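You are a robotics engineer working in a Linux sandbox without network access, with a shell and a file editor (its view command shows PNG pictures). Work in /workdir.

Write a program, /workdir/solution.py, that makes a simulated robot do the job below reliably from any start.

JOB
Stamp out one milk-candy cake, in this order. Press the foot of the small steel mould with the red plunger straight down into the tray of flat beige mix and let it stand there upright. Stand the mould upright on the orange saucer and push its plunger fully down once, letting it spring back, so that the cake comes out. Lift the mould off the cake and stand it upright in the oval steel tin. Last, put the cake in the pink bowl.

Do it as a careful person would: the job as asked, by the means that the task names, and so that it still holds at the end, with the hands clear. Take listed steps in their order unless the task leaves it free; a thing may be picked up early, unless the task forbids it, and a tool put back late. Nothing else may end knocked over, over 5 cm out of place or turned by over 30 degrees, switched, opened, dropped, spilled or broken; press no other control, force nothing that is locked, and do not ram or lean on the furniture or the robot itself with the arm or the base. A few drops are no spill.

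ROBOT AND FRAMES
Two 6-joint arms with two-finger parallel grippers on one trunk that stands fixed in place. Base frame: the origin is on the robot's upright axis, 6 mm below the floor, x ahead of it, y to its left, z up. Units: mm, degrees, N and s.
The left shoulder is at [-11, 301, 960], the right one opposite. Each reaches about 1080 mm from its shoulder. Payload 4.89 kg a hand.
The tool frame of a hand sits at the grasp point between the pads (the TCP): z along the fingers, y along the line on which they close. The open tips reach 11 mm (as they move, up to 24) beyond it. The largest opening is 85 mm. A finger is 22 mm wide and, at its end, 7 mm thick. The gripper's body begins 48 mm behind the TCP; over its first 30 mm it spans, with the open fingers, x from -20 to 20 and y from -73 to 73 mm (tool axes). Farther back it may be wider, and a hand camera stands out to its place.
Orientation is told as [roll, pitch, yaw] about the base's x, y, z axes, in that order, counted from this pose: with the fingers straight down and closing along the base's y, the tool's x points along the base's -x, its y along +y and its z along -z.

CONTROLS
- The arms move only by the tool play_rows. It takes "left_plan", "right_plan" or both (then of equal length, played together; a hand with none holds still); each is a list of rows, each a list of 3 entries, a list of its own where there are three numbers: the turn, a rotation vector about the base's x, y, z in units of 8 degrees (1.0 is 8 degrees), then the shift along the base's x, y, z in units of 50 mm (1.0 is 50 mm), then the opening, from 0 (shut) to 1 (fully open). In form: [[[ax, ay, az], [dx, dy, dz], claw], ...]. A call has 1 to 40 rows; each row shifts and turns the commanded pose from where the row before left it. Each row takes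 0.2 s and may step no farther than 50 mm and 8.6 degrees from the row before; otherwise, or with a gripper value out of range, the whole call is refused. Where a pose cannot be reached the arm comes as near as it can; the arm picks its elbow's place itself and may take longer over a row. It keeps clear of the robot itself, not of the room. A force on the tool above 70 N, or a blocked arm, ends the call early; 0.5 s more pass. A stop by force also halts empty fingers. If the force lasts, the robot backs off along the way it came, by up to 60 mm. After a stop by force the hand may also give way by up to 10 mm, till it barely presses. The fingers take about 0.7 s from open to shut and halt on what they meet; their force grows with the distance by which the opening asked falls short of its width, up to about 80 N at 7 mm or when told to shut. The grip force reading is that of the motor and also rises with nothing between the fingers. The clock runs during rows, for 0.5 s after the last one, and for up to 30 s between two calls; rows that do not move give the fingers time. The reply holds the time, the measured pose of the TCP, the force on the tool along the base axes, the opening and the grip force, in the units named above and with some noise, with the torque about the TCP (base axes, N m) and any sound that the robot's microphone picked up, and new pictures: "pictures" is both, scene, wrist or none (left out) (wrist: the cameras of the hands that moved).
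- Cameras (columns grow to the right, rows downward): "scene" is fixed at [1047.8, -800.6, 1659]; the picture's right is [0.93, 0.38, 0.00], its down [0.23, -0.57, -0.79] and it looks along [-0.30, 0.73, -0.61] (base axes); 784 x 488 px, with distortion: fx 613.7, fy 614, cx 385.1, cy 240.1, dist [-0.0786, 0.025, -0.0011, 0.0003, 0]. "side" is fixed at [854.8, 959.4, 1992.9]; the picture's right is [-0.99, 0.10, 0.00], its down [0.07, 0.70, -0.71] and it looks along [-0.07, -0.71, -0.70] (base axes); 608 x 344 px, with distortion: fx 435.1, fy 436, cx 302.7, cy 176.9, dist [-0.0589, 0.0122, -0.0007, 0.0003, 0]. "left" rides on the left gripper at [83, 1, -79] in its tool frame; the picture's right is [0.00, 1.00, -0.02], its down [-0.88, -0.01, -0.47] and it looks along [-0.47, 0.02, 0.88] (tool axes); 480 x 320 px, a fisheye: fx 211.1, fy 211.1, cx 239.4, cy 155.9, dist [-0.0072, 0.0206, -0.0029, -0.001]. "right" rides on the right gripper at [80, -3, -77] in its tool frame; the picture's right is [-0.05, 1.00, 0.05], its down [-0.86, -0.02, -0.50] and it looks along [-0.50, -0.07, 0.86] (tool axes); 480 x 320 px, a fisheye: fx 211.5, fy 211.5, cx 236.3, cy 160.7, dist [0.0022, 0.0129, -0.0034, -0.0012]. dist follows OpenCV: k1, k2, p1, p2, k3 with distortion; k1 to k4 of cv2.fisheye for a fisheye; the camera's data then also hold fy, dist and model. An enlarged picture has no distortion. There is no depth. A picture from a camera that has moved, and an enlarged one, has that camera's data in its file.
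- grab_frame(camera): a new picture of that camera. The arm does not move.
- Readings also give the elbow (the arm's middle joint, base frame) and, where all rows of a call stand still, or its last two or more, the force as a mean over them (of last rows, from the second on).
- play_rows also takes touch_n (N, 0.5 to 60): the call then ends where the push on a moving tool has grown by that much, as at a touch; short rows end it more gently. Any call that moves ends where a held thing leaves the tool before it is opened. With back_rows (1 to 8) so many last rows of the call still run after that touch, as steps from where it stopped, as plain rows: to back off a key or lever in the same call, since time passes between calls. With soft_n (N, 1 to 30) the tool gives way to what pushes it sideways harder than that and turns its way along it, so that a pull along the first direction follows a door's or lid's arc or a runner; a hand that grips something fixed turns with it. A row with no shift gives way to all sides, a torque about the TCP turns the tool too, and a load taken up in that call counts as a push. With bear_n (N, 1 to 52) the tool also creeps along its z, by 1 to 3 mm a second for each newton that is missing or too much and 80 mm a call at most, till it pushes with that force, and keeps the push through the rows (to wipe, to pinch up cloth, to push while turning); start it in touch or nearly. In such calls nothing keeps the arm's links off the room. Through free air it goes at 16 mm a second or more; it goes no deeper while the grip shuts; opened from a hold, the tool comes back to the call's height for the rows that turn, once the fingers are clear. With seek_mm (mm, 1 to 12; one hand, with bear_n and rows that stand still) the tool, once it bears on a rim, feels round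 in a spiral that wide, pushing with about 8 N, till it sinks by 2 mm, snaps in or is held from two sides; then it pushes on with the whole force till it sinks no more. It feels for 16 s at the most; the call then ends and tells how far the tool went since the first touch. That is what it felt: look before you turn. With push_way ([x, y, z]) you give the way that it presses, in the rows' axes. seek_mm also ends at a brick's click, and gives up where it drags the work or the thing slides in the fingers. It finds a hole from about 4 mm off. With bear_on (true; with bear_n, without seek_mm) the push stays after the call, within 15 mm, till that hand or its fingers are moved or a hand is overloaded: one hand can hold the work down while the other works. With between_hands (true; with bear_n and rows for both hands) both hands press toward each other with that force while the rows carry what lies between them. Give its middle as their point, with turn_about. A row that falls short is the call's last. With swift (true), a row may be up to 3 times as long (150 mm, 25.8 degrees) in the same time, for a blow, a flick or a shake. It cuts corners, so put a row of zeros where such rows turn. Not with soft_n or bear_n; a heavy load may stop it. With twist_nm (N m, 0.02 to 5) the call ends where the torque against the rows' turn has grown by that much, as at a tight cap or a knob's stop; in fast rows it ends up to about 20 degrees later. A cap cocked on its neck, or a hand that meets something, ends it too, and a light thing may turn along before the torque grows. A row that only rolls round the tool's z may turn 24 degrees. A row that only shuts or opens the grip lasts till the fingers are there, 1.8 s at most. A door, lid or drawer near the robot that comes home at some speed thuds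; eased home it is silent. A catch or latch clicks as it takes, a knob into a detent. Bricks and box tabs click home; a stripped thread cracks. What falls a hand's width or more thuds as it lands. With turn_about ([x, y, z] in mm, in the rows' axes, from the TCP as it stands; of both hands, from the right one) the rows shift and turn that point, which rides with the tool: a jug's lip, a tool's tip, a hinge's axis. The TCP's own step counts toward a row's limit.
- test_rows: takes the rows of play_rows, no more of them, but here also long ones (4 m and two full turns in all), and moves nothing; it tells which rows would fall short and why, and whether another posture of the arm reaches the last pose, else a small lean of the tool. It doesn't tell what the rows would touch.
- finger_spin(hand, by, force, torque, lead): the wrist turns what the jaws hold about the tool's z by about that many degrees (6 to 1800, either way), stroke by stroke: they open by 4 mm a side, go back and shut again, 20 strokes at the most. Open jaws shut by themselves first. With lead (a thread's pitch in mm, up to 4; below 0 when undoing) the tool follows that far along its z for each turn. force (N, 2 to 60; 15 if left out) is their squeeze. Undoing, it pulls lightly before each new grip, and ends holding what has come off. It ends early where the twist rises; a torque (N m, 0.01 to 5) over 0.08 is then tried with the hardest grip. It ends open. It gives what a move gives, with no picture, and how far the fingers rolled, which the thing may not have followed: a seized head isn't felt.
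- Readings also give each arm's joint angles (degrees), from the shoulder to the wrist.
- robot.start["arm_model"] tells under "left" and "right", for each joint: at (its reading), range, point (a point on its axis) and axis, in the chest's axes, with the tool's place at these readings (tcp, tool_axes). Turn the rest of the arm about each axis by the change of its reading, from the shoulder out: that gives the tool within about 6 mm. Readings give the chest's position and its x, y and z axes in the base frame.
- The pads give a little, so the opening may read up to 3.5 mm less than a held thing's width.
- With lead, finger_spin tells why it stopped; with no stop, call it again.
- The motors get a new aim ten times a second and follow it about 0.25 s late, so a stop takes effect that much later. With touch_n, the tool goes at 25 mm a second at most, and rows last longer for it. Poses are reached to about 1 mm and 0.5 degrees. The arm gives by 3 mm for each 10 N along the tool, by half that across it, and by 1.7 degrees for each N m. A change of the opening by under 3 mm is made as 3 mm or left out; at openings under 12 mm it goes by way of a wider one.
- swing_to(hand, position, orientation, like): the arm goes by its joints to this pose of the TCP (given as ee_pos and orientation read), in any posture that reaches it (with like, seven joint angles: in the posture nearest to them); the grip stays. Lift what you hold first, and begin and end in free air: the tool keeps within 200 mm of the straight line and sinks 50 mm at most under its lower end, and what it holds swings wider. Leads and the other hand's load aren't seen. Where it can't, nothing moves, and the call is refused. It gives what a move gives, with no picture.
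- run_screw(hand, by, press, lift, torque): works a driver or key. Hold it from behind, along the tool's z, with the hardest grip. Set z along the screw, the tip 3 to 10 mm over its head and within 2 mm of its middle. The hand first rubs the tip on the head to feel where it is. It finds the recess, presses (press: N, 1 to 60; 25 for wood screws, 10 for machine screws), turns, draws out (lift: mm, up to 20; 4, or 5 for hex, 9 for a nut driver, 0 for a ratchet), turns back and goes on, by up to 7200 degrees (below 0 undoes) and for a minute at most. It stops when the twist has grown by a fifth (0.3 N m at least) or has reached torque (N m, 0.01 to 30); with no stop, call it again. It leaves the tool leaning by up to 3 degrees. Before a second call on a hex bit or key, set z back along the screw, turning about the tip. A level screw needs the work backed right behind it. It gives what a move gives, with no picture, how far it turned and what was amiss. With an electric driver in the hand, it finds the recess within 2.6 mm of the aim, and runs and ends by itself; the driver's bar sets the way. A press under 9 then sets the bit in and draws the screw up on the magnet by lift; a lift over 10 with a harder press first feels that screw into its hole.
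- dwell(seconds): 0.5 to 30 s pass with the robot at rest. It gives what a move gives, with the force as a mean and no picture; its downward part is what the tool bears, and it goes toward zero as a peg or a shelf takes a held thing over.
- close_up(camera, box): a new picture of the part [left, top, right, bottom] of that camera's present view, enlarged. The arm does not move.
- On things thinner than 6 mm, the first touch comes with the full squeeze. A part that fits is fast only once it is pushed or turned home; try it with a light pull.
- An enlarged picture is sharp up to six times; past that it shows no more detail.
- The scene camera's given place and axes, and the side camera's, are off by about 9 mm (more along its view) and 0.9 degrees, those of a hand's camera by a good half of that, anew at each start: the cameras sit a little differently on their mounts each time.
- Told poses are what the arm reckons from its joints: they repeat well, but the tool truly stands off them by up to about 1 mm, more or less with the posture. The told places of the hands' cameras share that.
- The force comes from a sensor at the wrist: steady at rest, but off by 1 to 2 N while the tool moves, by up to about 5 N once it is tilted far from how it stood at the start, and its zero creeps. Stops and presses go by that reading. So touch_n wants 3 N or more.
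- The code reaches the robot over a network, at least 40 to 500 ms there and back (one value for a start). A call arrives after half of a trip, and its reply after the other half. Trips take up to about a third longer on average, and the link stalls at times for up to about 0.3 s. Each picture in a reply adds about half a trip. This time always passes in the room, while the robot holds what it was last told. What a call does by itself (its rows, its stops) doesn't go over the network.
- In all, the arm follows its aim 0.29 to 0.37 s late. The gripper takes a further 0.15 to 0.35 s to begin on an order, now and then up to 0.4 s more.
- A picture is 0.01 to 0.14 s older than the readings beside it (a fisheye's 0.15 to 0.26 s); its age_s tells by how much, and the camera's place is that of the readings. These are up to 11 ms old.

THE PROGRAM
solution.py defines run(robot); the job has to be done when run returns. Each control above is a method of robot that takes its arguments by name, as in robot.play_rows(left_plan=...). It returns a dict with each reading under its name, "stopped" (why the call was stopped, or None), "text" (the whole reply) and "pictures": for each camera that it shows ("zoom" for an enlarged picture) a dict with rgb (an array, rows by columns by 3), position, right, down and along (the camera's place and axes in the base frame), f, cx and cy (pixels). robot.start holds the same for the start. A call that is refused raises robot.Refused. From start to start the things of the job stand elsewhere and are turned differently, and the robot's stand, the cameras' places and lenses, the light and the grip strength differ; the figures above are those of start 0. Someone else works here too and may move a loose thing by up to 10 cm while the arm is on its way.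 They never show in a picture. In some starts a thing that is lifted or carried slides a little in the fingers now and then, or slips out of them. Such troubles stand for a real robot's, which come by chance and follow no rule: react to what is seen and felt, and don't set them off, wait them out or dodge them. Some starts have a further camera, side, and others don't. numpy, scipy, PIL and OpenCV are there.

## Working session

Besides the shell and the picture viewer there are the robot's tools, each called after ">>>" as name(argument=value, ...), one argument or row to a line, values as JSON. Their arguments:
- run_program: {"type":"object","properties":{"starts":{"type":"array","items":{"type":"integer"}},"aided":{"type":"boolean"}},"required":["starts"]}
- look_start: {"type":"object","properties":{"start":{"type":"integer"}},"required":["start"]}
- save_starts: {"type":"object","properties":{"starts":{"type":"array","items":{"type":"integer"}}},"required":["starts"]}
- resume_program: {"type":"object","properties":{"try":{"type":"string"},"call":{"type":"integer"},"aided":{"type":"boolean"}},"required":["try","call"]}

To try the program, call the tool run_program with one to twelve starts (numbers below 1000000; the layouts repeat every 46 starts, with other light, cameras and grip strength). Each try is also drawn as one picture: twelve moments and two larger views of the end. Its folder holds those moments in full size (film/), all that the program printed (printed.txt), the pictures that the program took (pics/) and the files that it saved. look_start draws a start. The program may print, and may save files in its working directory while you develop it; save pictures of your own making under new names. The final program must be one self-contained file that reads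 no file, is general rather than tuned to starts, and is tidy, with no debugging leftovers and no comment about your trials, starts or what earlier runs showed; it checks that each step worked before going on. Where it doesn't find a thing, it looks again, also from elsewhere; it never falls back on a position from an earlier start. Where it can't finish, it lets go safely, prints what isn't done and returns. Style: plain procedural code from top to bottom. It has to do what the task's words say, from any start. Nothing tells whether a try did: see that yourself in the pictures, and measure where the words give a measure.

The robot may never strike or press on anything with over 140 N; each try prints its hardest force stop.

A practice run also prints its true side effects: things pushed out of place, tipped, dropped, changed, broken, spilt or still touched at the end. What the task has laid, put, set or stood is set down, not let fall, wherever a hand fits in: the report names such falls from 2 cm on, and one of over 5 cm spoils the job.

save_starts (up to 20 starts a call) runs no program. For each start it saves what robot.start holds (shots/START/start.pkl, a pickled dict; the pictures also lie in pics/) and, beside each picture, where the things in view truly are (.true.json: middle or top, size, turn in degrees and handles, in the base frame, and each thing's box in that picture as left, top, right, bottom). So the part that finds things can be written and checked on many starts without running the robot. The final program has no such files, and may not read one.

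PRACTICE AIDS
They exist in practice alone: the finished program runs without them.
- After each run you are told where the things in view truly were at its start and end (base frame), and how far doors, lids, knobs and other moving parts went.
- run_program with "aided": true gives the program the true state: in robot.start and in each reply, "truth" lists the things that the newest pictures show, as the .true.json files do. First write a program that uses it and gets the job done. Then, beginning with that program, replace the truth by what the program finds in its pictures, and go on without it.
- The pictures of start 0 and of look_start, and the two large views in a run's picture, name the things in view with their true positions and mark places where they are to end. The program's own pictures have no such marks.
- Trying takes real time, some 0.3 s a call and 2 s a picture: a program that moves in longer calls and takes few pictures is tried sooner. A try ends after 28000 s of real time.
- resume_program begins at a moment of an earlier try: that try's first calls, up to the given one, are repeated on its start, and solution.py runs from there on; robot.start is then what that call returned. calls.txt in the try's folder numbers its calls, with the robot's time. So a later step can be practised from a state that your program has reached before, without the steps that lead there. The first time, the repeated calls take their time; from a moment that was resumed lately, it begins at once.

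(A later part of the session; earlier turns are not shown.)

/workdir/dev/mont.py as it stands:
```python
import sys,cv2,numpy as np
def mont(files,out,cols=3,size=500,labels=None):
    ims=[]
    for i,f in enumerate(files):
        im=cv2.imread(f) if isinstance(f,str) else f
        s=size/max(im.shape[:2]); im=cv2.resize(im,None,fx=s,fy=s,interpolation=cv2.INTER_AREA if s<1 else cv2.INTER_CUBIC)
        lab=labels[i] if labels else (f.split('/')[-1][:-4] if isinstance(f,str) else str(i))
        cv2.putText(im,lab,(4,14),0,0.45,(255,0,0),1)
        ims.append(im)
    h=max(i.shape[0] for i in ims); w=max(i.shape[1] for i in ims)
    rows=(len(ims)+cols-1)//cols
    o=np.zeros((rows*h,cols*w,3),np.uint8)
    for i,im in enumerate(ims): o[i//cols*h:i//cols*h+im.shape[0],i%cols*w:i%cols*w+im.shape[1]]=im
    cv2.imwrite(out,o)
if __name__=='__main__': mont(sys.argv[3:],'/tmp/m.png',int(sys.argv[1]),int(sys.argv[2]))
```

>>> run_program(
  starts=[34,35,36,37,38,39,40,41,42,43,44,45],
)

```text
start 34: the program ran to its end; ended at 272 s after 167 calls; force stops 0; side effects: none; picture: runs/033_start34/film.png
truly, at the start (base frame, mm): polvoron mould middle [707.0, -396.0, 942.0], turned 112.0 degrees; polvoron mix top [811.0, -293.0, 916.0], turned 161.0 degrees; saucer middle [655.0, -71.0, 907.0], turned -44.0 degrees; mould plunger middle [707.0, -396.0, 1005.0], slid to -0.0 (shut 0.0, open 12.0); oval flan tin middle [614.0, -734.0, 916.0], turned 11.0 degrees; melamine bowl middle [989.0, -319.0, 927.0], turned 5.0 degrees
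truly, at the end (base frame, mm): polvoron mould middle [614.0, -737.0, 946.0], turned 106.0 degrees; polvoron mix top [811.0, -293.0, 916.0], turned 161.0 degrees; saucer middle [655.0, -71.0, 907.0], turned -44.0 degrees; mould plunger middle [614.0, -737.0, 1009.0], slid to -0.0 (shut 0.0, open 12.0); oval flan tin middle [614.0, -734.0, 916.0], turned 11.0 degrees; melamine bowl middle [989.0, -319.0, 927.0], turned 5.0 degrees
truly, parts that move: mould plunger slides from 0 (shut) to 12 (open) mm: -0 at the start, -0 to 12.4 on the way, -0 at the end; bowl cabinet left drawer slides from 0 (shut) to 339 (open) mm: 0 at the start, 0 to 0 on the way, 0 at the end; ice crusher lid turns from 0 (shut) to 110 (open) degrees: -0 at the start, -0 to -0 on the way, -0 at the end; bowl cabinet right drawer slides from 0 (shut) to 339 (open) mm: 64.6 at the start, 64.6 to 64.6 on the way, 64.6 at the end; ice crusher crank turns from 0 (shut) to 360 (open) degrees: 0 at the start, 0 to 0 on the way, 0 at the end; baking cabinet right drawer slides from 0 (shut) to 339 (open) mm: 0 at the start, 0 to 0 on the way, 0 at the end
Done: the mould stands in the tin and the cake lies in the bowl.

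start 35: the program ran to its end; ended at 261 s after 169 calls; force stops 0; side effects: none; picture: runs/033_start35/film.png
truly, at the start (base frame, mm): polvoron mould middle [842.0, 17.0, 873.0], turned 27.0 degrees; polvoron mix top [733.0, 268.0, 849.0], turned -155.0 degrees; saucer middle [567.0, 381.0, 840.0], turned 89.0 degrees; mould plunger middle [842.0, 17.0, 931.0], slid to -0.0 (shut 0.0, open 11.0); oval flan tin middle [1050.0, 18.0, 849.0], turned 45.0 degrees; melamine bowl middle [923.0, 408.0, 859.0], turned -31.0 degrees; tray of polvoron mix middle [733.0, 268.0, 846.0], turned -155.0 degrees
truly, at the end (base frame, mm): polvoron mould middle [1050.0, 17.0, 876.0], turned 3.0 degrees; polvoron mix top [733.0, 268.0, 849.0], turned -155.0 degrees; saucer middle [567.0, 380.0, 840.0], turned 89.0 degrees; mould plunger middle [1050.0, 17.0, 934.0], slid to -0.0 (shut 0.0, open 11.0); oval flan tin middle [1050.0, 18.0, 849.0], turned 45.0 degrees; melamine bowl middle [923.0, 408.0, 859.0], turned -31.0 degrees
truly, parts that move: mould plunger slides from 0 (shut) to 11 (open) mm: -0 at the start, -0 to 11.4 on the way, -0 at the end; bowl cabinet left drawer slides from 0 (shut) to 311 (open) mm: 0 at the start, 0 to 0 on the way, 0 at the end; bowl cabinet right drawer slides from 0 (shut) to 311 (open) mm: 0 at the start, 0 to 0 on the way, 0 at the end; ice crusher lid turns from 0 (shut) to 110 (open) degrees: -0 at the start, -0 to -0 on the way, -0 at the end; baking cabinet right drawer slides from 0 (shut) to 311 (open) mm: 0 at the start, 0 to 0 on the way, 0 at the end; ice crusher crank turns from 0 (shut) to 360 (open) degrees: 0 at the start, 0 to 0 on the way, 0 at the end
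Done: the mould stands in the tin and the cake lies in the bowl.

start 36: the program ran to its end; ended at 348 s after 179 calls; force stops 0; side effects: none; picture: runs/033_start36/film.png
truly, at the start (base frame, mm): polvoron mould middle [1045.0, -436.0, 991.0], turned 174.0 degrees; polvoron mix top [822.0, -56.0, 964.0], turned -180.0 degrees; saucer middle [697.0, 353.0, 955.0], turned -169.0 degrees; mould plunger middle [1045.0, -436.0, 1057.0], slid to -0.0 (shut 0.0, open 13.0); oval flan tin middle [765.0, -341.0, 965.0], turned 1.0 degrees; melamine bowl middle [1005.0, -88.0, 976.0], turned 169.0 degrees
truly, at the end (base frame, mm): polvoron mould middle [768.0, -337.0, 996.0], turned 152.0 degrees; polvoron mix top [822.0, -56.0, 964.0], turned -180.0 degrees; saucer middle [696.0, 353.0, 955.0], turned -169.0 degrees; mould plunger middle [768.0, -337.0, 1061.0], slid to -0.0 (shut 0.0, open 13.0); oval flan tin middle [765.0, -341.0, 965.0], turned 1.0 degrees; melamine bowl middle [1005.0, -88.0, 976.0], turned 169.0 degrees
truly, parts that move: mould plunger slides from 0 (shut) to 13 (open) mm: -0 at the start, -0 to 12.9 on the way, -0 at the end; ice crusher lid turns from 0 (shut) to 110 (open) degrees: -0 at the start, -0 to -0 on the way, -0 at the end; ice crusher crank turns from 0 (shut) to 360 (open) degrees: 0 at the start, 0 to 0 on the way, 0 at the end; bowl cabinet left drawer slides from 0 (shut) to 351 (open) mm: 0 at the start, 0 to 0 on the way, 0 at the end; baking cabinet right drawer slides from 0 (shut) to 351 (open) mm: 0 at the start, 0 to 0 on the way, 0 at the end; sealer time dial turns from 0 (shut) to 240 (open) degrees: 0 at the start, 0 to 0 on the way, 0 at the end; baking cabinet left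 drawer slides from 0 (shut) to 351 (open) mm: 0 at the start, 0 to 0 on the way, 0 at the end; bowl cabinet right drawer slides from 0 (shut) to 351 (open) mm: 38 at the start, 38 to 38 on the way, 38 at the end
Done: the mould stands in the tin and the cake lies in the bowl.

start 37: the program ran to its end; ended at 274 s after 169 calls; force stops 0; side effects: none; picture: runs/033_start37/film.png
truly, at the start (base frame, mm): polvoron mould middle [612.0, 522.0, 982.0], turned 127.0 degrees; polvoron mix top [485.0, 595.0, 955.0], turned -124.0 degrees; saucer middle [270.0, 778.0, 947.0], turned -164.0 degrees; mould plunger middle [612.0, 522.0, 1047.0], slid to -0.0 (shut 0.0, open 13.0); oval flan tin middle [711.0, 275.0, 956.0], turned -148.0 degrees; melamine bowl middle [736.0, 794.0, 967.0], turned 51.0 degrees; tray of polvoron mix middle [485.0, 595.0, 953.0], turned -124.0 degrees
truly, at the end (base frame, mm): polvoron mould middle [710.0, 277.0, 986.0], turned 119.0 degrees; polvoron mix top [485.0, 595.0, 955.0], turned -124.0 degrees; saucer middle [270.0, 778.0, 947.0], turned -164.0 degrees; mould plunger middle [710.0, 277.0, 1051.0], slid to -0.0 (shut 0.0, open 13.0); oval flan tin middle [711.0, 275.0, 956.0], turned -148.0 degrees; melamine bowl middle [736.0, 794.0, 967.0], turned 51.0 degrees; tray of polvoron mix middle [485.0, 595.0, 953.0], turned -124.0 degrees; saucer middle [511.0, 810.0, 947.0], turned -134.0 degrees
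truly, parts that move: mould plunger slides from 0 (shut) to 13 (open) mm: -0 at the start, -0 to 12.7 on the way, -0 at the end; bowl cabinet left drawer slides from 0 (shut) to 348 (open) mm: 0 at the start, 0 to 0 on the way, 0 at the end; ice crusher lid turns from 0 (shut) to 110 (open) degrees: -0 at the start, -0 to -0 on the way, -0 at the end; ice crusher crank turns from 0 (shut) to 360 (open) degrees: 0 at the start, 0 to 0 on the way, 0 at the end; bowl cabinet right drawer slides from 0 (shut) to 348 (open) mm: 0 at the start, 0 to 0 on the way, 0 at the end; baking cabinet right drawer slides from 0 (shut) to 348 (open) mm: 0 at the start, 0 to 0 on the way, 0 at the end; sealer time dial turns from 0 (shut) to 240 (open) degrees: 0 at the start, 0 to 0 on the way, 0 at the end; baking cabinet left drawer slides from 0 (shut) to 348 (open) mm: 48.1 at the start, 48.1 to 48.1 on the way, 48.1 at the end
Done: the mould stands in the tin and the cake lies in the bowl.

start 38: the program ran to its end; ended at 374 s after 215 calls; force stops 0; side effects: none; picture: runs/033_start38/film.png
truly, at the start (base frame, mm): polvoron mould middle [707.0, -55.0, 938.0], turned -39.0 degrees; polvoron mix top [829.0, 92.0, 912.0], turned -178.0 degrees; saucer middle [715.0, 471.0, 904.0], turned 158.0 degrees; mould plunger middle [707.0, -55.0, 1001.0], slid to -0.0 (shut 0.0, open 12.0); oval flan tin middle [768.0, -454.0, 913.0], turned 145.0 degrees; melamine bowl middle [1005.0, 52.0, 923.0], turned -1.0 degrees
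truly, at the end (base frame, mm): polvoron mould middle [766.0, -455.0, 942.0], turned -34.0 degrees; polvoron mix top [829.0, 92.0, 912.0], turned -178.0 degrees; saucer middle [715.0, 470.0, 904.0], turned 158.0 degrees; mould plunger middle [766.0, -455.0, 1005.0], slid to -0.0 (shut 0.0, open 12.0); oval flan tin middle [768.0, -454.0, 913.0], turned 145.0 degrees; melamine bowl middle [1005.0, 52.0, 923.0], turned -1.0 degrees
truly, parts that move: mould plunger slides from 0 (shut) to 12 (open) mm: -0 at the start, -0 to 12.3 on the way, -0 at the end; bowl cabinet left drawer slides from 0 (shut) to 336 (open) mm: 0 at the start, 0 to 0 on the way, 0 at the end; ice crusher lid turns from 0 (shut) to 110 (open) degrees: -0 at the start, -0 to -0 on the way, -0 at the end; ice crusher crank turns from 0 (shut) to 360 (open) degrees: 0 at the start, 0 to 0 on the way, 0 at the end; bowl cabinet right drawer slides from 0 (shut) to 336 (open) mm: 0 at the start, 0 to 0 on the way, 0 at the end; sealer time dial turns from 0 (shut) to 240 (open) degrees: 0 at the start, 0 to 0 on the way, 0 at the end; baking cabinet left drawer slides from 0 (shut) to 336 (open) mm: 33.2 at the start, 33.2 to 33.2 on the way, 33.2 at the end; baking cabinet right drawer slides from 0 (shut) to 336 (open) mm: 0 at the start, 0 to 0 on the way, 0 at the end
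Done: the mould stands in the tin and the cake lies in the bowl.

start 39: the program ran to its end; ended at 268 s after 165 calls; force stops 0; side effects: none; picture: runs/033_start39/film.png
truly, at the start (base frame, mm): polvoron mould middle [730.0, -122.0, 975.0], turned 131.0 degrees; polvoron mix top [802.0, 77.0, 948.0], turned 175.0 degrees; saucer middle [779.0, 287.0, 939.0], turned -93.0 degrees; mould plunger middle [730.0, -122.0, 1040.0], slid to -0.0 (shut 0.0, open 13.0); oval flan tin middle [744.0, -366.0, 948.0], turned 154.0 degrees; melamine bowl middle [1009.0, 4.0, 959.0], turned -3.0 degrees
truly, at the end (base frame, mm): polvoron mould middle [743.0, -368.0, 979.0], turned 148.0 degrees; polvoron mix top [802.0, 77.0, 948.0], turned 175.0 degrees; saucer middle [779.0, 287.0, 939.0], turned -93.0 degrees; mould plunger middle [743.0, -368.0, 1045.0], slid to -0.0 (shut 0.0, open 13.0); oval flan tin middle [743.0, -366.0, 948.0], turned 154.0 degrees; melamine bowl middle [1009.0, 4.0, 959.0], turned -3.0 degrees
truly, parts that move: mould plunger slides from 0 (shut) to 13 (open) mm: -0 at the start, -0 to 12.9 on the way, -0 at the end; bowl cabinet left drawer slides from 0 (shut) to 351 (open) mm: 0 at the start, 0 to 0 on the way, 0 at the end; bowl cabinet right drawer slides from 0 (shut) to 351 (open) mm: 46.2 at the start, 46.2 to 46.2 on the way, 46.2 at the end; baking cabinet right drawer slides from 0 (shut) to 351 (open) mm: 0 at the start, 0 to 0 on the way, 0 at the end; ice crusher crank turns from 0 (shut) to 360 (open) degrees: 0 at the start, 0 to 0 on the way, 0 at the end; ice crusher lid turns from 0 (shut) to 110 (open) degrees: -0 at the start, -0 to -0 on the way, -0 at the end
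Done: the mould stands in the tin and the cake lies in the bowl.

start 40: the program ran to its end; ended at 257 s after 170 calls; force stops 0; side effects: none; picture: runs/033_start40/film.png
truly, at the start (base frame, mm): polvoron mould middle [642.0, 47.0, 870.0], turned 125.0 degrees; polvoron mix top [789.0, 80.0, 846.0], turned 175.0 degrees; saucer middle [777.0, 455.0, 838.0], turned 71.0 degrees; mould plunger middle [642.0, 47.0, 929.0], slid to -0.0 (shut 0.0, open 11.0); oval flan tin middle [741.0, -202.0, 846.0], turned 17.0 degrees; melamine bowl middle [1013.0, 67.0, 856.0], turned -77.0 degrees; tray of polvoron mix middle [789.0, 80.0, 844.0], turned 175.0 degrees
truly, at the end (base frame, mm): polvoron mould middle [740.0, -203.0, 874.0], turned 83.0 degrees; polvoron mix top [789.0, 80.0, 846.0], turned 175.0 degrees; saucer middle [777.0, 455.0, 838.0], turned 71.0 degrees; mould plunger middle [740.0, -203.0, 932.0], slid to -0.0 (shut 0.0, open 11.0); oval flan tin middle [741.0, -202.0, 846.0], turned 17.0 degrees; melamine bowl middle [1013.0, 67.0, 856.0], turned -77.0 degrees
truly, parts that move: mould plunger slides from 0 (shut) to 11 (open) mm: -0 at the start, -0 to 11.5 on the way, -0 at the end; ice crusher lid turns from 0 (shut) to 110 (open) degrees: -0 at the start, -0 to -0 on the way, -0 at the end; bowl cabinet left drawer slides from 0 (shut) to 314 (open) mm: 0 at the start, 0 to 0 on the way, 0 at the end; bowl cabinet right drawer slides from 0 (shut) to 314 (open) mm: 0 at the start, 0 to 0 on the way, 0 at the end; ice crusher crank turns from 0 (shut) to 360 (open) degrees: 0 at the start, 0 to 0 on the way, 0 at the end; baking cabinet right drawer slides from 0 (shut) to 314 (open) mm: 26.9 at the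 start, 26.9 to 26.9 on the way, 26.9 at the end; sealer time dial turns from 0 (shut) to 240 (open) degrees: 0 at the start, 0 to 0 on the way, 0 at the end; baking cabinet left drawer slides from 0 (shut) to 314 (open) mm: 52.3 at the start, 52.3 to 52.3 on the way, 52.3 at the end
Done: the mould stands in the tin and the cake lies in the bowl.

start 41: the program ran to its end; ended at 319 s after 179 calls; force stops 0; side effects: none; picture: runs/033_start41/film.png
truly, at the start (base frame, mm): polvoron mould middle [628.0, 16.0, 873.0], turned 154.0 degrees; polvoron mix top [683.0, 167.0, 850.0], turned -177.0 degrees; saucer middle [656.0, 476.0, 841.0], turned -150.0 degrees; mould plunger middle [628.0, 16.0, 932.0], slid to -0.0 (shut 0.0, open 11.0); oval flan tin middle [705.0, -140.0, 850.0], turned 19.0 degrees; melamine bowl middle [871.0, 150.0, 860.0], turned -13.0 degrees
truly, at the end (base frame, mm): polvoron mould middle [706.0, -140.0, 877.0], turned 173.0 degrees; polvoron mix top [683.0, 167.0, 850.0], turned -177.0 degrees; saucer middle [656.0, 475.0, 841.0], turned -150.0 degrees; mould plunger middle [706.0, -140.0, 935.0], slid to -0.0 (shut 0.0, open 11.0); oval flan tin middle [705.0, -140.0, 850.0], turned 19.0 degrees; melamine bowl middle [871.0, 150.0, 860.0], turned -13.0 degrees
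truly, parts that move: mould plunger slides from 0 (shut) to 11 (open) mm: -0 at the start, -0 to 11.4 on the way, -0 at the end; bowl cabinet left drawer slides from 0 (shut) to 312 (open) mm: 0 at the start, 0 to 0 on the way, 0 at the end; bowl cabinet right drawer slides from 0 (shut) to 312 (open) mm: 0 at the start, 0 to 0 on the way, 0 at the end; baking cabinet right drawer slides from 0 (shut) to 312 (open) mm: 0 at the start, 0 to 0 on the way, 0 at the end; sealer time dial turns from 0 (shut) to 240 (open) degrees: 0 at the start, 0 to 0 on the way, 0 at the end; baking cabinet left drawer slides from 0 (shut) to 312 (open) mm: 0 at the start, 0 to 0 on the way, 0 at the end; ice crusher lid turns from 0 (shut) to 110 (open) degrees: -0 at the start, -0 to -0 on the way, -0 at the end; ice crusher crank turns from 0 (shut) to 360 (open) degrees: 0 at the start, 0 to 0 on the way, 0 at the end
Done: the mould stands in the tin and the cake lies in the bowl.

start 42: the program ran to its end; ended at 288 s after 170 calls; force stops 0; side effects: none; picture: runs/033_start42/film.png
truly, at the start (base frame, mm): polvoron mould middle [840.0, -148.0, 971.0], turned 2.0 degrees; polvoron mix top [880.0, 165.0, 945.0], turned -173.0 degrees; saucer middle [725.0, 551.0, 936.0], turned 139.0 degrees; mould plunger middle [840.0, -148.0, 1036.0], slid to -0.0 (shut 0.0, open 13.0); oval flan tin middle [767.0, -296.0, 945.0], turned -56.0 degrees; melamine bowl middle [1059.0, 152.0, 956.0], turned -161.0 degrees
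truly, at the end (base frame, mm): polvoron mould middle [767.0, -297.0, 976.0], turned -27.0 degrees; polvoron mix top [880.0, 165.0, 945.0], turned -173.0 degrees; saucer middle [725.0, 551.0, 936.0], turned 139.0 degrees; mould plunger middle [767.0, -297.0, 1040.0], slid to -0.0 (shut 0.0, open 13.0); oval flan tin middle [767.0, -296.0, 945.0], turned -56.0 degrees; melamine bowl middle [1059.0, 152.0, 956.0], turned -161.0 degrees
truly, parts that move: mould plunger slides from 0 (shut) to 13 (open) mm: -0 at the start, -0 to 12.7 on the way, -0 at the end; bowl cabinet right drawer slides from 0 (shut) to 347 (open) mm: 0 at the start, 0 to 0 on the way, 0 at the end; ice crusher lid turns from 0 (shut) to 110 (open) degrees: -0 at the start, -0 to -0 on the way, -0 at the end; ice crusher crank turns from 0 (shut) to 360 (open) degrees: 0 at the start, 0 to 0 on the way, 0 at the end; bowl cabinet left drawer slides from 0 (shut) to 347 (open) mm: 0 at the start, 0 to 0 on the way, 0 at the end; baking cabinet right drawer slides from 0 (shut) to 347 (open) mm: 0 at the start, 0 to 0 on the way, 0 at the end; sealer time dial turns from 0 (shut) to 240 (open) degrees: 0 at the start, 0 to 0 on the way, 0 at the end; baking cabinet left drawer slides from 0 (shut) to 347 (open) mm: 0 at the start, 0 to 0 on the way, 0 at the end
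Done: the mould stands in the tin and the cake lies in the bowl.

start 43: the program ran to its end; ended at 271 s after 165 calls; force stops 0; side effects: none; picture: runs/033_start43/film.png
truly, at the start (base frame, mm): polvoron mould middle [821.0, -165.0, 967.0], turned 26.0 degrees; polvoron mix top [832.0, -41.0, 941.0], turned 159.0 degrees; saucer middle [774.0, 248.0, 931.0], turned -41.0 degrees; mould plunger middle [821.0, -165.0, 1031.0], slid to -0.0 (shut 0.0, open 13.0); oval flan tin middle [720.0, -294.0, 941.0], turned 107.0 degrees; melamine bowl middle [990.0, -95.0, 952.0], turned -167.0 degrees
truly, at the end (base frame, mm): polvoron mould middle [722.0, -294.0, 971.0], turned 61.0 degrees; polvoron mix top [832.0, -41.0, 941.0], turned 159.0 degrees; saucer middle [774.0, 248.0, 931.0], turned -41.0 degrees; mould plunger middle [722.0, -294.0, 1035.0], slid to -0.0 (shut 0.0, open 13.0); oval flan tin middle [720.0, -294.0, 941.0], turned 107.0 degrees; melamine bowl middle [990.0, -95.0, 952.0], turned -167.0 degrees
truly, parts that move: mould plunger slides from 0 (shut) to 13 (open) mm: -0 at the start, -0 to 12.5 on the way, -0 at the end; bowl cabinet left drawer slides from 0 (shut) to 343 (open) mm: 0 at the start, 0 to 0 on the way, 0 at the end; bowl cabinet right drawer slides from 0 (shut) to 343 (open) mm: 0 at the start, 0 to 0 on the way, 0 at the end; ice crusher lid turns from 0 (shut) to 110 (open) degrees: -0 at the start, -0 to -0 on the way, -0 at the end; ice crusher crank turns from 0 (shut) to 360 (open) degrees: 0 at the start, 0 to 0 on the way, 0 at the end; baking cabinet right drawer slides from 0 (shut) to 343 (open) mm: 0 at the start, 0 to 0 on the way, 0 at the end
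Done: the mould stands in the tin and the cake lies in the bowl.

start 44: the program ran to its end; ended at 295 s after 180 calls; force stops 0; side effects: none; picture: runs/033_start44/film.png
truly, at the start (base frame, mm): polvoron mould middle [673.0, 83.0, 978.0], turned -51.0 degrees; polvoron mix top [862.0, 172.0, 951.0], turned 177.0 degrees; saucer middle [690.0, 531.0, 942.0], turned 150.0 degrees; mould plunger middle [673.0, 83.0, 1043.0], slid to -0.0 (shut 0.0, open 13.0); oval flan tin middle [769.0, -121.0, 951.0], turned 98.0 degrees; melamine bowl middle [1037.0, 152.0, 962.0], turned 165.0 degrees
truly, at the end (base frame, mm): polvoron mould middle [771.0, -121.0, 982.0], turned -92.0 degrees; polvoron mix top [862.0, 172.0, 951.0], turned 177.0 degrees; saucer middle [690.0, 531.0, 942.0], turned 150.0 degrees; mould plunger middle [771.0, -121.0, 1047.0], slid to -0.0 (shut 0.0, open 13.0); oval flan tin middle [769.0, -121.0, 951.0], turned 98.0 degrees; melamine bowl middle [1037.0, 152.0, 962.0], turned 165.0 degrees
truly, parts that move: mould plunger slides from 0 (shut) to 13 (open) mm: -0 at the start, -0 to 12.8 on the way, -0 at the end; ice crusher lid turns from 0 (shut) to 110 (open) degrees: -0 at the start, -0 to -0 on the way, -0 at the end; ice crusher crank turns from 0 (shut) to 360 (open) degrees: 0 at the start, 0 to 0 on the way, 0 at the end; bowl cabinet left drawer slides from 0 (shut) to 351 (open) mm: 0 at the start, 0 to 0 on the way, 0 at the end; bowl cabinet right drawer slides from 0 (shut) to 351 (open) mm: 0 at the start, 0 to 0 on the way, 0 at the end; baking cabinet right drawer slides from 0 (shut) to 351 (open) mm: 0 at the start, 0 to 0 on the way, 0 at the end; sealer time dial turns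 from 0 (shut) to 240 (open) degrees: 0 at the start, 0 to 0 on the way, 0 at the end; baking cabinet left drawer slides from 0 (shut) to 351 (open) mm: 0 at the start, 0 to 0 on the way, 0 at the end
Done: the mould stands in the tin and the cake lies in the bowl.

start 45: the program ran to its end; ended at 264 s after 170 calls; force stops 0; side effects: none; picture: runs/033_start45/film.png
truly, at the start (base frame, mm): polvoron mould middle [655.0, 345.0, 971.0], turned 12.0 degrees; polvoron mix top [696.0, 572.0, 944.0], turned -147.0 degrees; saucer middle [407.0, 847.0, 935.0], turned -164.0 degrees; mould plunger middle [655.0, 345.0, 1036.0], slid to -0.0 (shut 0.0, open 13.0); oval flan tin middle [811.0, 381.0, 945.0], turned 53.0 degrees; melamine bowl middle [864.0, 665.0, 955.0], turned 131.0 degrees
truly, at the end (base frame, mm): polvoron mould middle [812.0, 381.0, 975.0], turned 26.0 degrees; polvoron mix top [696.0, 572.0, 944.0], turned -147.0 degrees; saucer middle [407.0, 846.0, 935.0], turned -164.0 degrees; mould plunger middle [812.0, 381.0, 1040.0], slid to -0.0 (shut 0.0, open 13.0); oval flan tin middle [811.0, 381.0, 945.0], turned 53.0 degrees; melamine bowl middle [877.0, 626.0, 955.0], turned 131.0 degrees
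truly, parts that move: mould plunger slides from 0 (shut) to 13 (open) mm: -0 at the start, -0 to 12.7 on the way, -0 at the end; bowl cabinet left drawer slides from 0 (shut) to 348 (open) mm: 0 at the start, 0 to 0 on the way, 0 at the end; sealer time dial turns from 0 (shut) to 240 (open) degrees: 0 at the start, 0 to 0 on the way, 0 at the end; ice crusher lid turns from 0 (shut) to 110 (open) degrees: -0 at the start, -0 to -0 on the way, -0 at the end; ice crusher crank turns from 0 (shut) to 360 (open) degrees: 0 at the start, 0 to 0 on the way, 0 at the end; bowl cabinet right drawer slides from 0 (shut) to 348 (open) mm: 0 at the start, 0 to 0 on the way, 0 at the end; baking cabinet right drawer slides from 0 (shut) to 348 (open) mm: 0 at the start, 0 to 0 on the way, 0 at the end; baking cabinet left drawer slides from 0 (shut) to 348 (open) mm: 58.4 at the start, 58.4 to 58.4 on the way, 58.4 at the end
Done: the mould stands in the tin and the cake lies in the bowl.
```

```bash
cd /workdir && python3 dev/mont.py 3 640 runs/033_start*/film/11_*.png && cp /tmp/m.png /tmp/m_end.png
python3 - <<'E'
import glob,sys
sys.path.insert(0,'dev')
from mont import mont
fs=[];ls=[]
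for d in sorted(glob.glob('runs/033_start*')):
    p=sorted(glob.glob(d+'/pics/*.png'))
    print(d,len(p),[x.split('/')[-1] for x in p[-3:]])
    fs+=p[-2:]; ls+=[d[-2:],d[-2:]]
mont(fs,'/tmp/m_cake.png',6,320,ls)
E
```

```text
runs/033_start34 76 ['190_right.png', '191_right.png', '192_zoom.png']
runs/033_start35 78 ['192_left.png', '193_left.png', '194_zoom.png']
runs/033_start36 77 ['204_right.png', '205_right.png', '206_zoom.png']
runs/033_start37 76 ['194_left.png', '195_left.png', '196_zoom.png']
runs/033_start38 92 ['242_left.png', '243_left.png', '244_zoom.png']
runs/033_start39 76 ['188_right.png', '189_right.png', '190_zoom.png']
runs/033_start40 78 ['194_left.png', '195_left.png', '196_zoom.png']
runs/033_start41 79 ['202_left.png', '203_left.png', '204_zoom.png']
runs/033_start42 79 ['195_left.png', '196_left.png', '197_zoom.png']
runs/033_start43 78 ['189_right.png', '190_right.png', '191_zoom.png']
runs/033_start44 80 ['207_left.png', '208_left.png', '209_zoom.png']
runs/033_start45 78 ['194_left.png', '195_left.png', '196_zoom.png']
```

View /tmp/m_end.png

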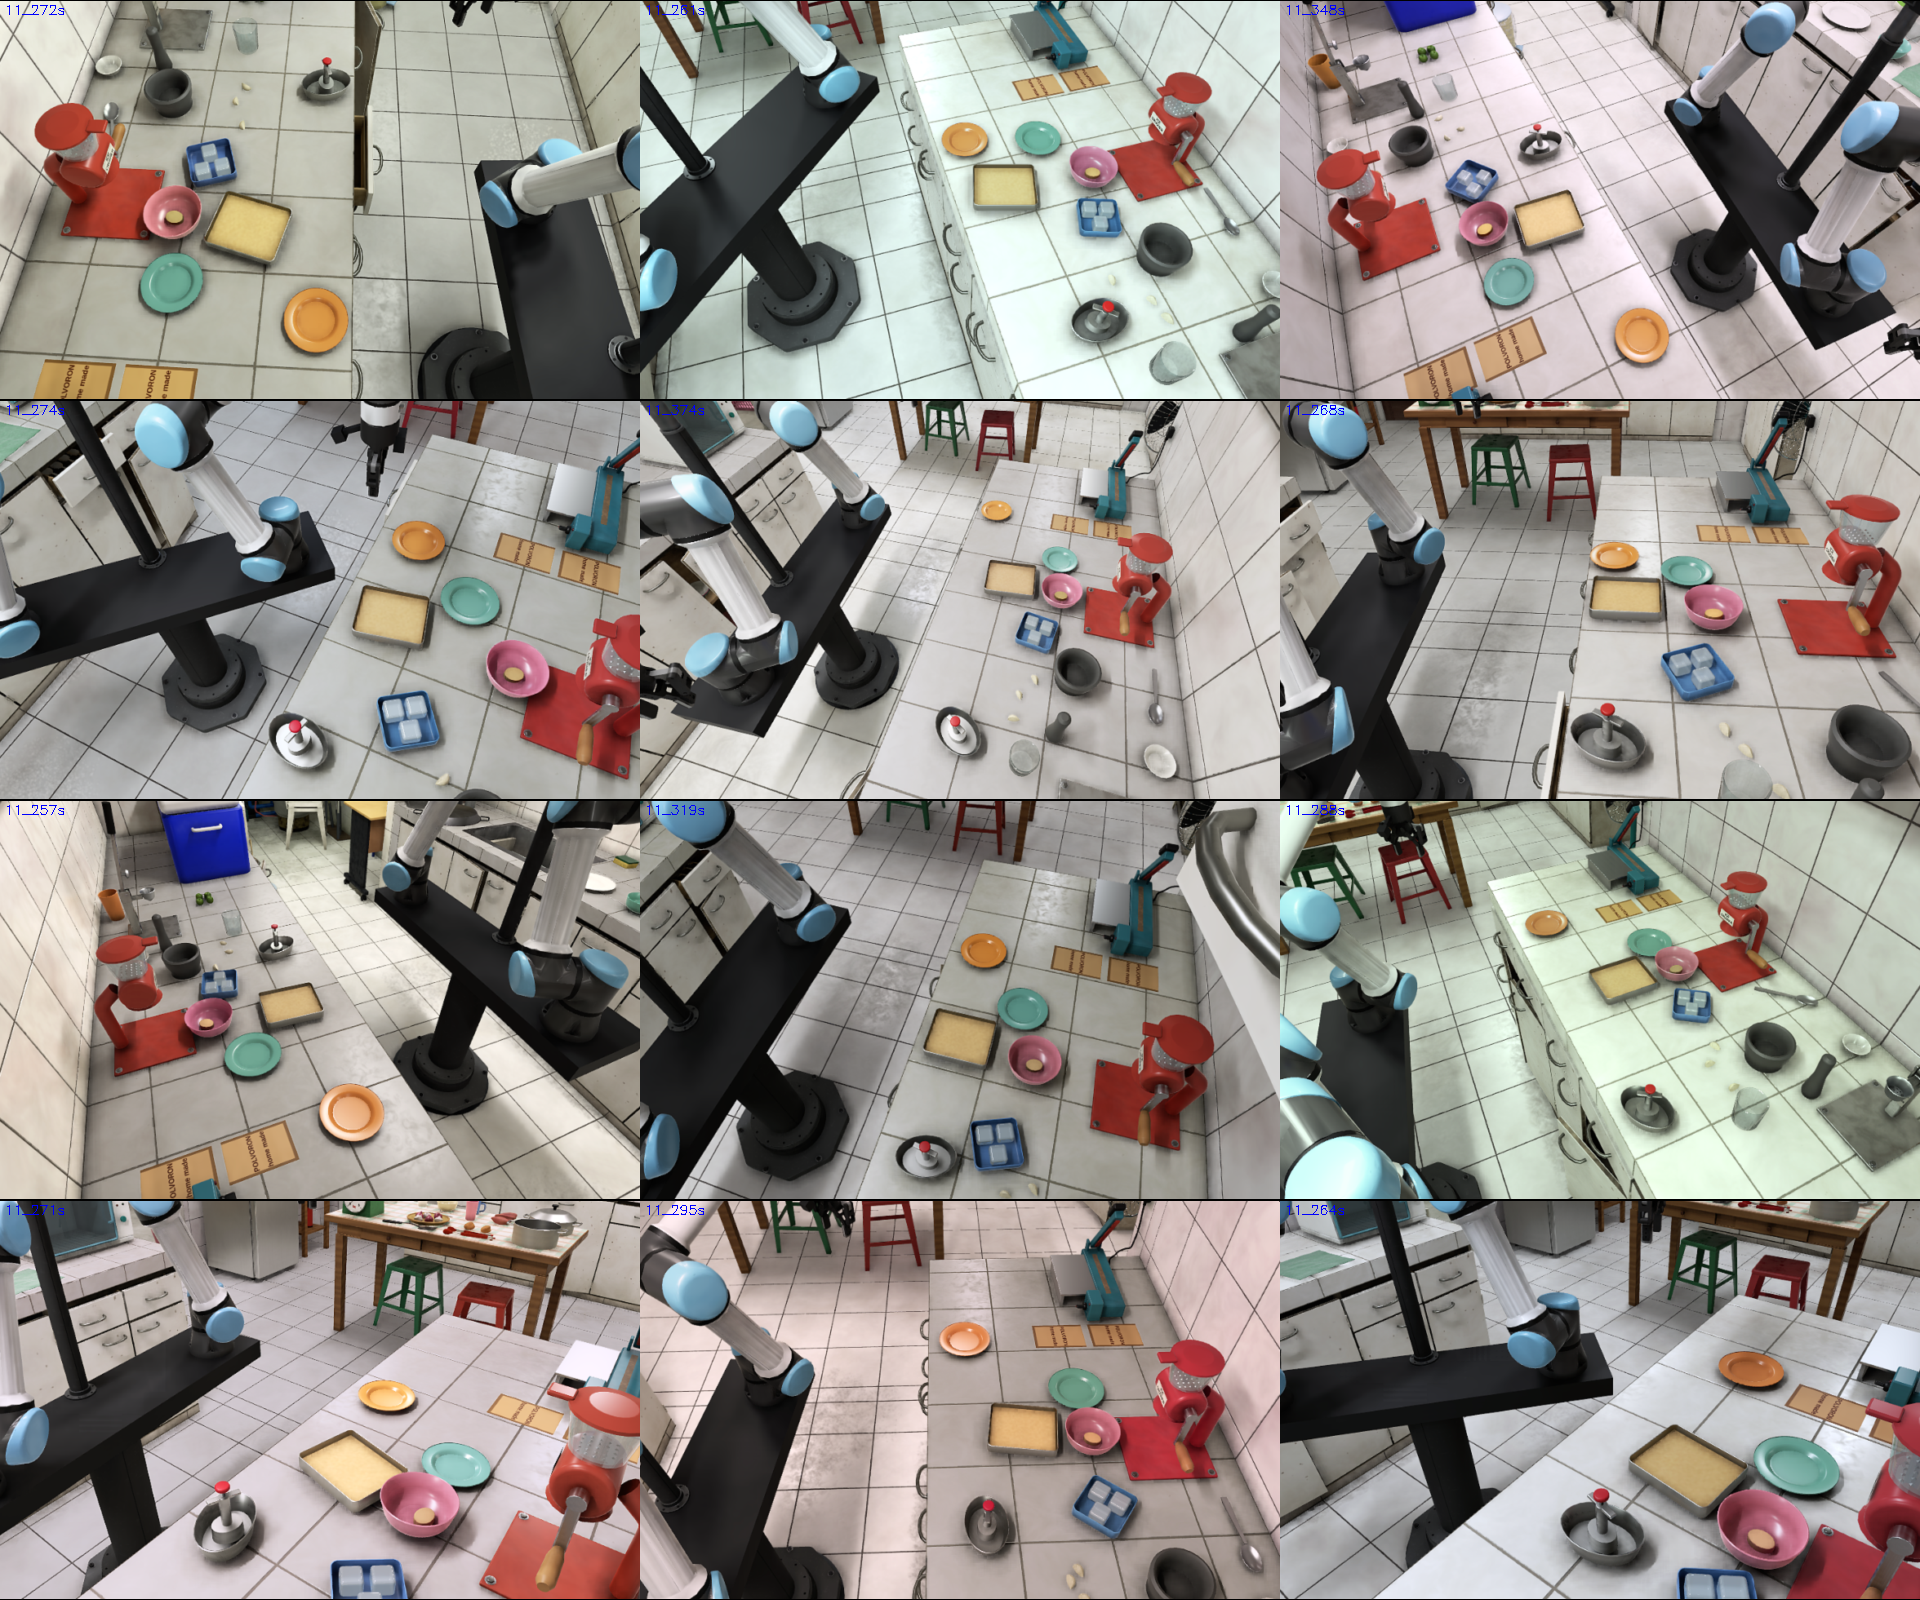

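View /tmp/m_cake.png

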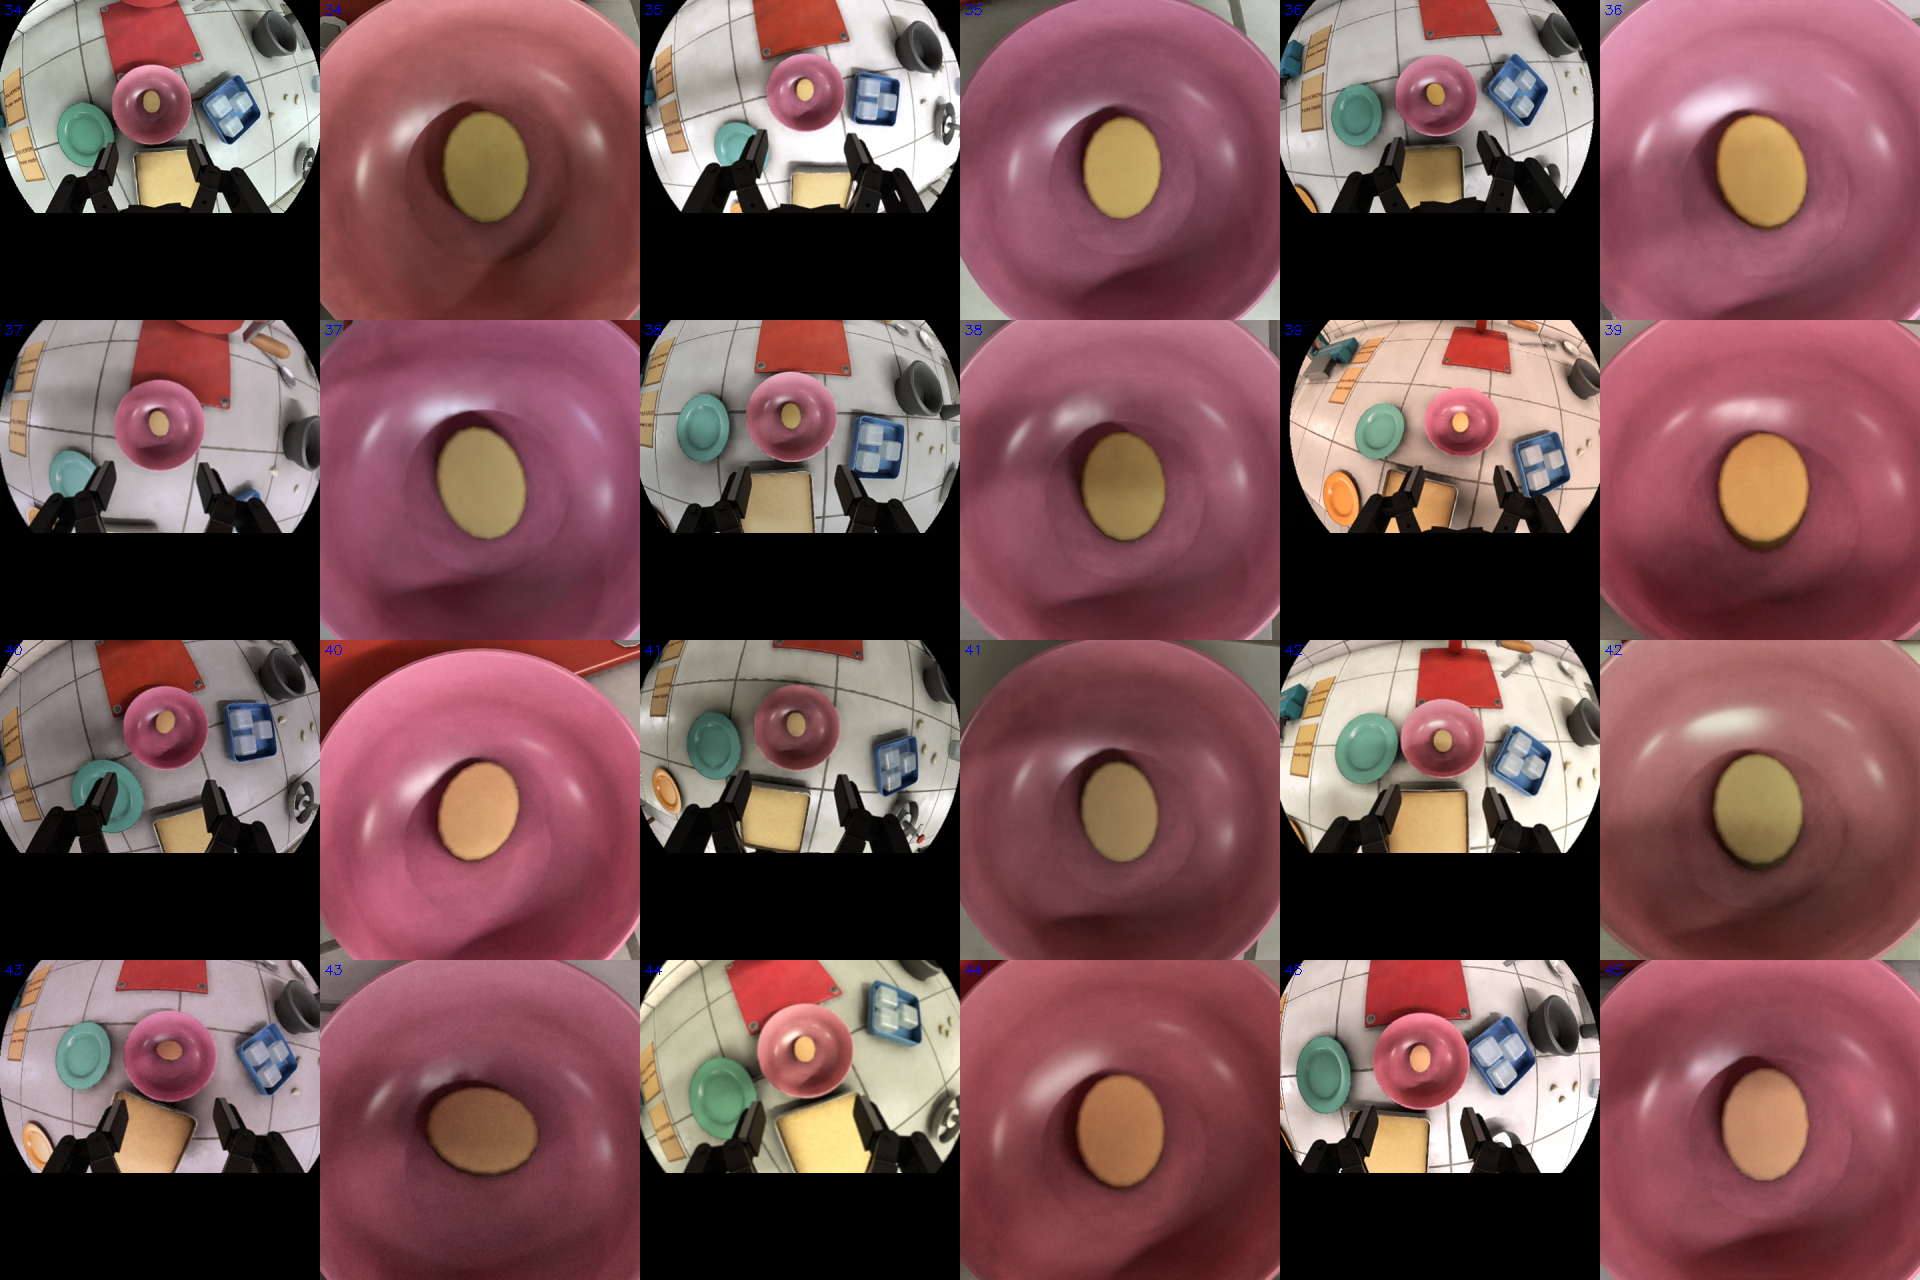

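```bash
cd /workdir && tail -45 runs/033_start45/calls.txt | cut -c1-200; ls runs/033_start45/pics/*.png | tail -14; grep -n -i "stopped\|left the tool" runs/032_start301/calls.txt | cut -c1-220 | head -20
python3 - <<'E'
import glob,sys
sys.path.insert(0,'dev')
from mont import mont
p=[x for x in sorted(glob.glob('runs/033_start45/pics/*.png')) if 'zoom' not in x][-8:]
p+=sorted(glob.glob('runs/033_start45/film/*.png'))[-4:-1]
p+=sorted(glob.glob('runs/032_start298/pics/*.png'))[-2:-1]
mont(p,'/tmp/m.png',4,480)
E
cmp solution.py runs/033_start45/solution.py && cmp solution.py runs/032_start301/solution.py && echo same
```

```text
126 177.4 s grab_frame
127 177.6 s close_up
128 187.9 s play_rows
129 188.0 s grab_frame
130 188.4 s close_up
131 190.7 s play_rows
132 190.8 s grab_frame
133 191.2 s close_up
134 193.3 s play_rows
135 197.9 s play_rows
136 199.3 s play_rows
137 201.2 s play_rows
138 203.2 s play_rows
139 205.0 s play_rows
140 206.9 s play_rows
141 208.9 s play_rows
142 210.8 s play_rows
143 212.8 s play_rows
144 214.6 s play_rows
145 216.5 s play_rows
146 218.7 s play_rows
147 221.4 s play_rows
148 227.2 s play_rows
149 228.6 s play_rows
150 228.7 s grab_frame
151 231.0 s play_rows
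152 231.1 s grab_frame
153 233.3 s play_rows
154 236.5 s play_rows
155 236.6 s grab_frame
156 238.9 s play_rows
157 239.0 s grab_frame
158 240.7 s play_rows
159 244.0 s play_rows
160 246.8 s play_rows
161 246.9 s grab_frame
162 248.9 s play_rows
163 251.5 s play_rows
164 253.1 s play_rows
165 253.2 s grab_frame
166 253.3 s grab_frame
167 253.7 s close_up
168 255.4 s play_rows
169 262.8 s play_rows
170 264.2 s play_rows
runs/033_start45/pics/149_left.png
runs/033_start45/pics/150_zoom.png
runs/033_start45/pics/153_left.png
runs/033_start45/pics/154_zoom.png
runs/033_start45/pics/156_left.png
runs/033_start45/pics/157_zoom.png
runs/033_start45/pics/177_left.png
runs/033_start45/pics/179_left.png
runs/033_start45/pics/183_left.png
runs/033_start45/pics/185_left.png
runs/033_start45/pics/190_left.png
runs/033_start45/pics/194_left.png
runs/033_start45/pics/195_left.png
runs/033_start45/pics/196_zoom.png
same
```

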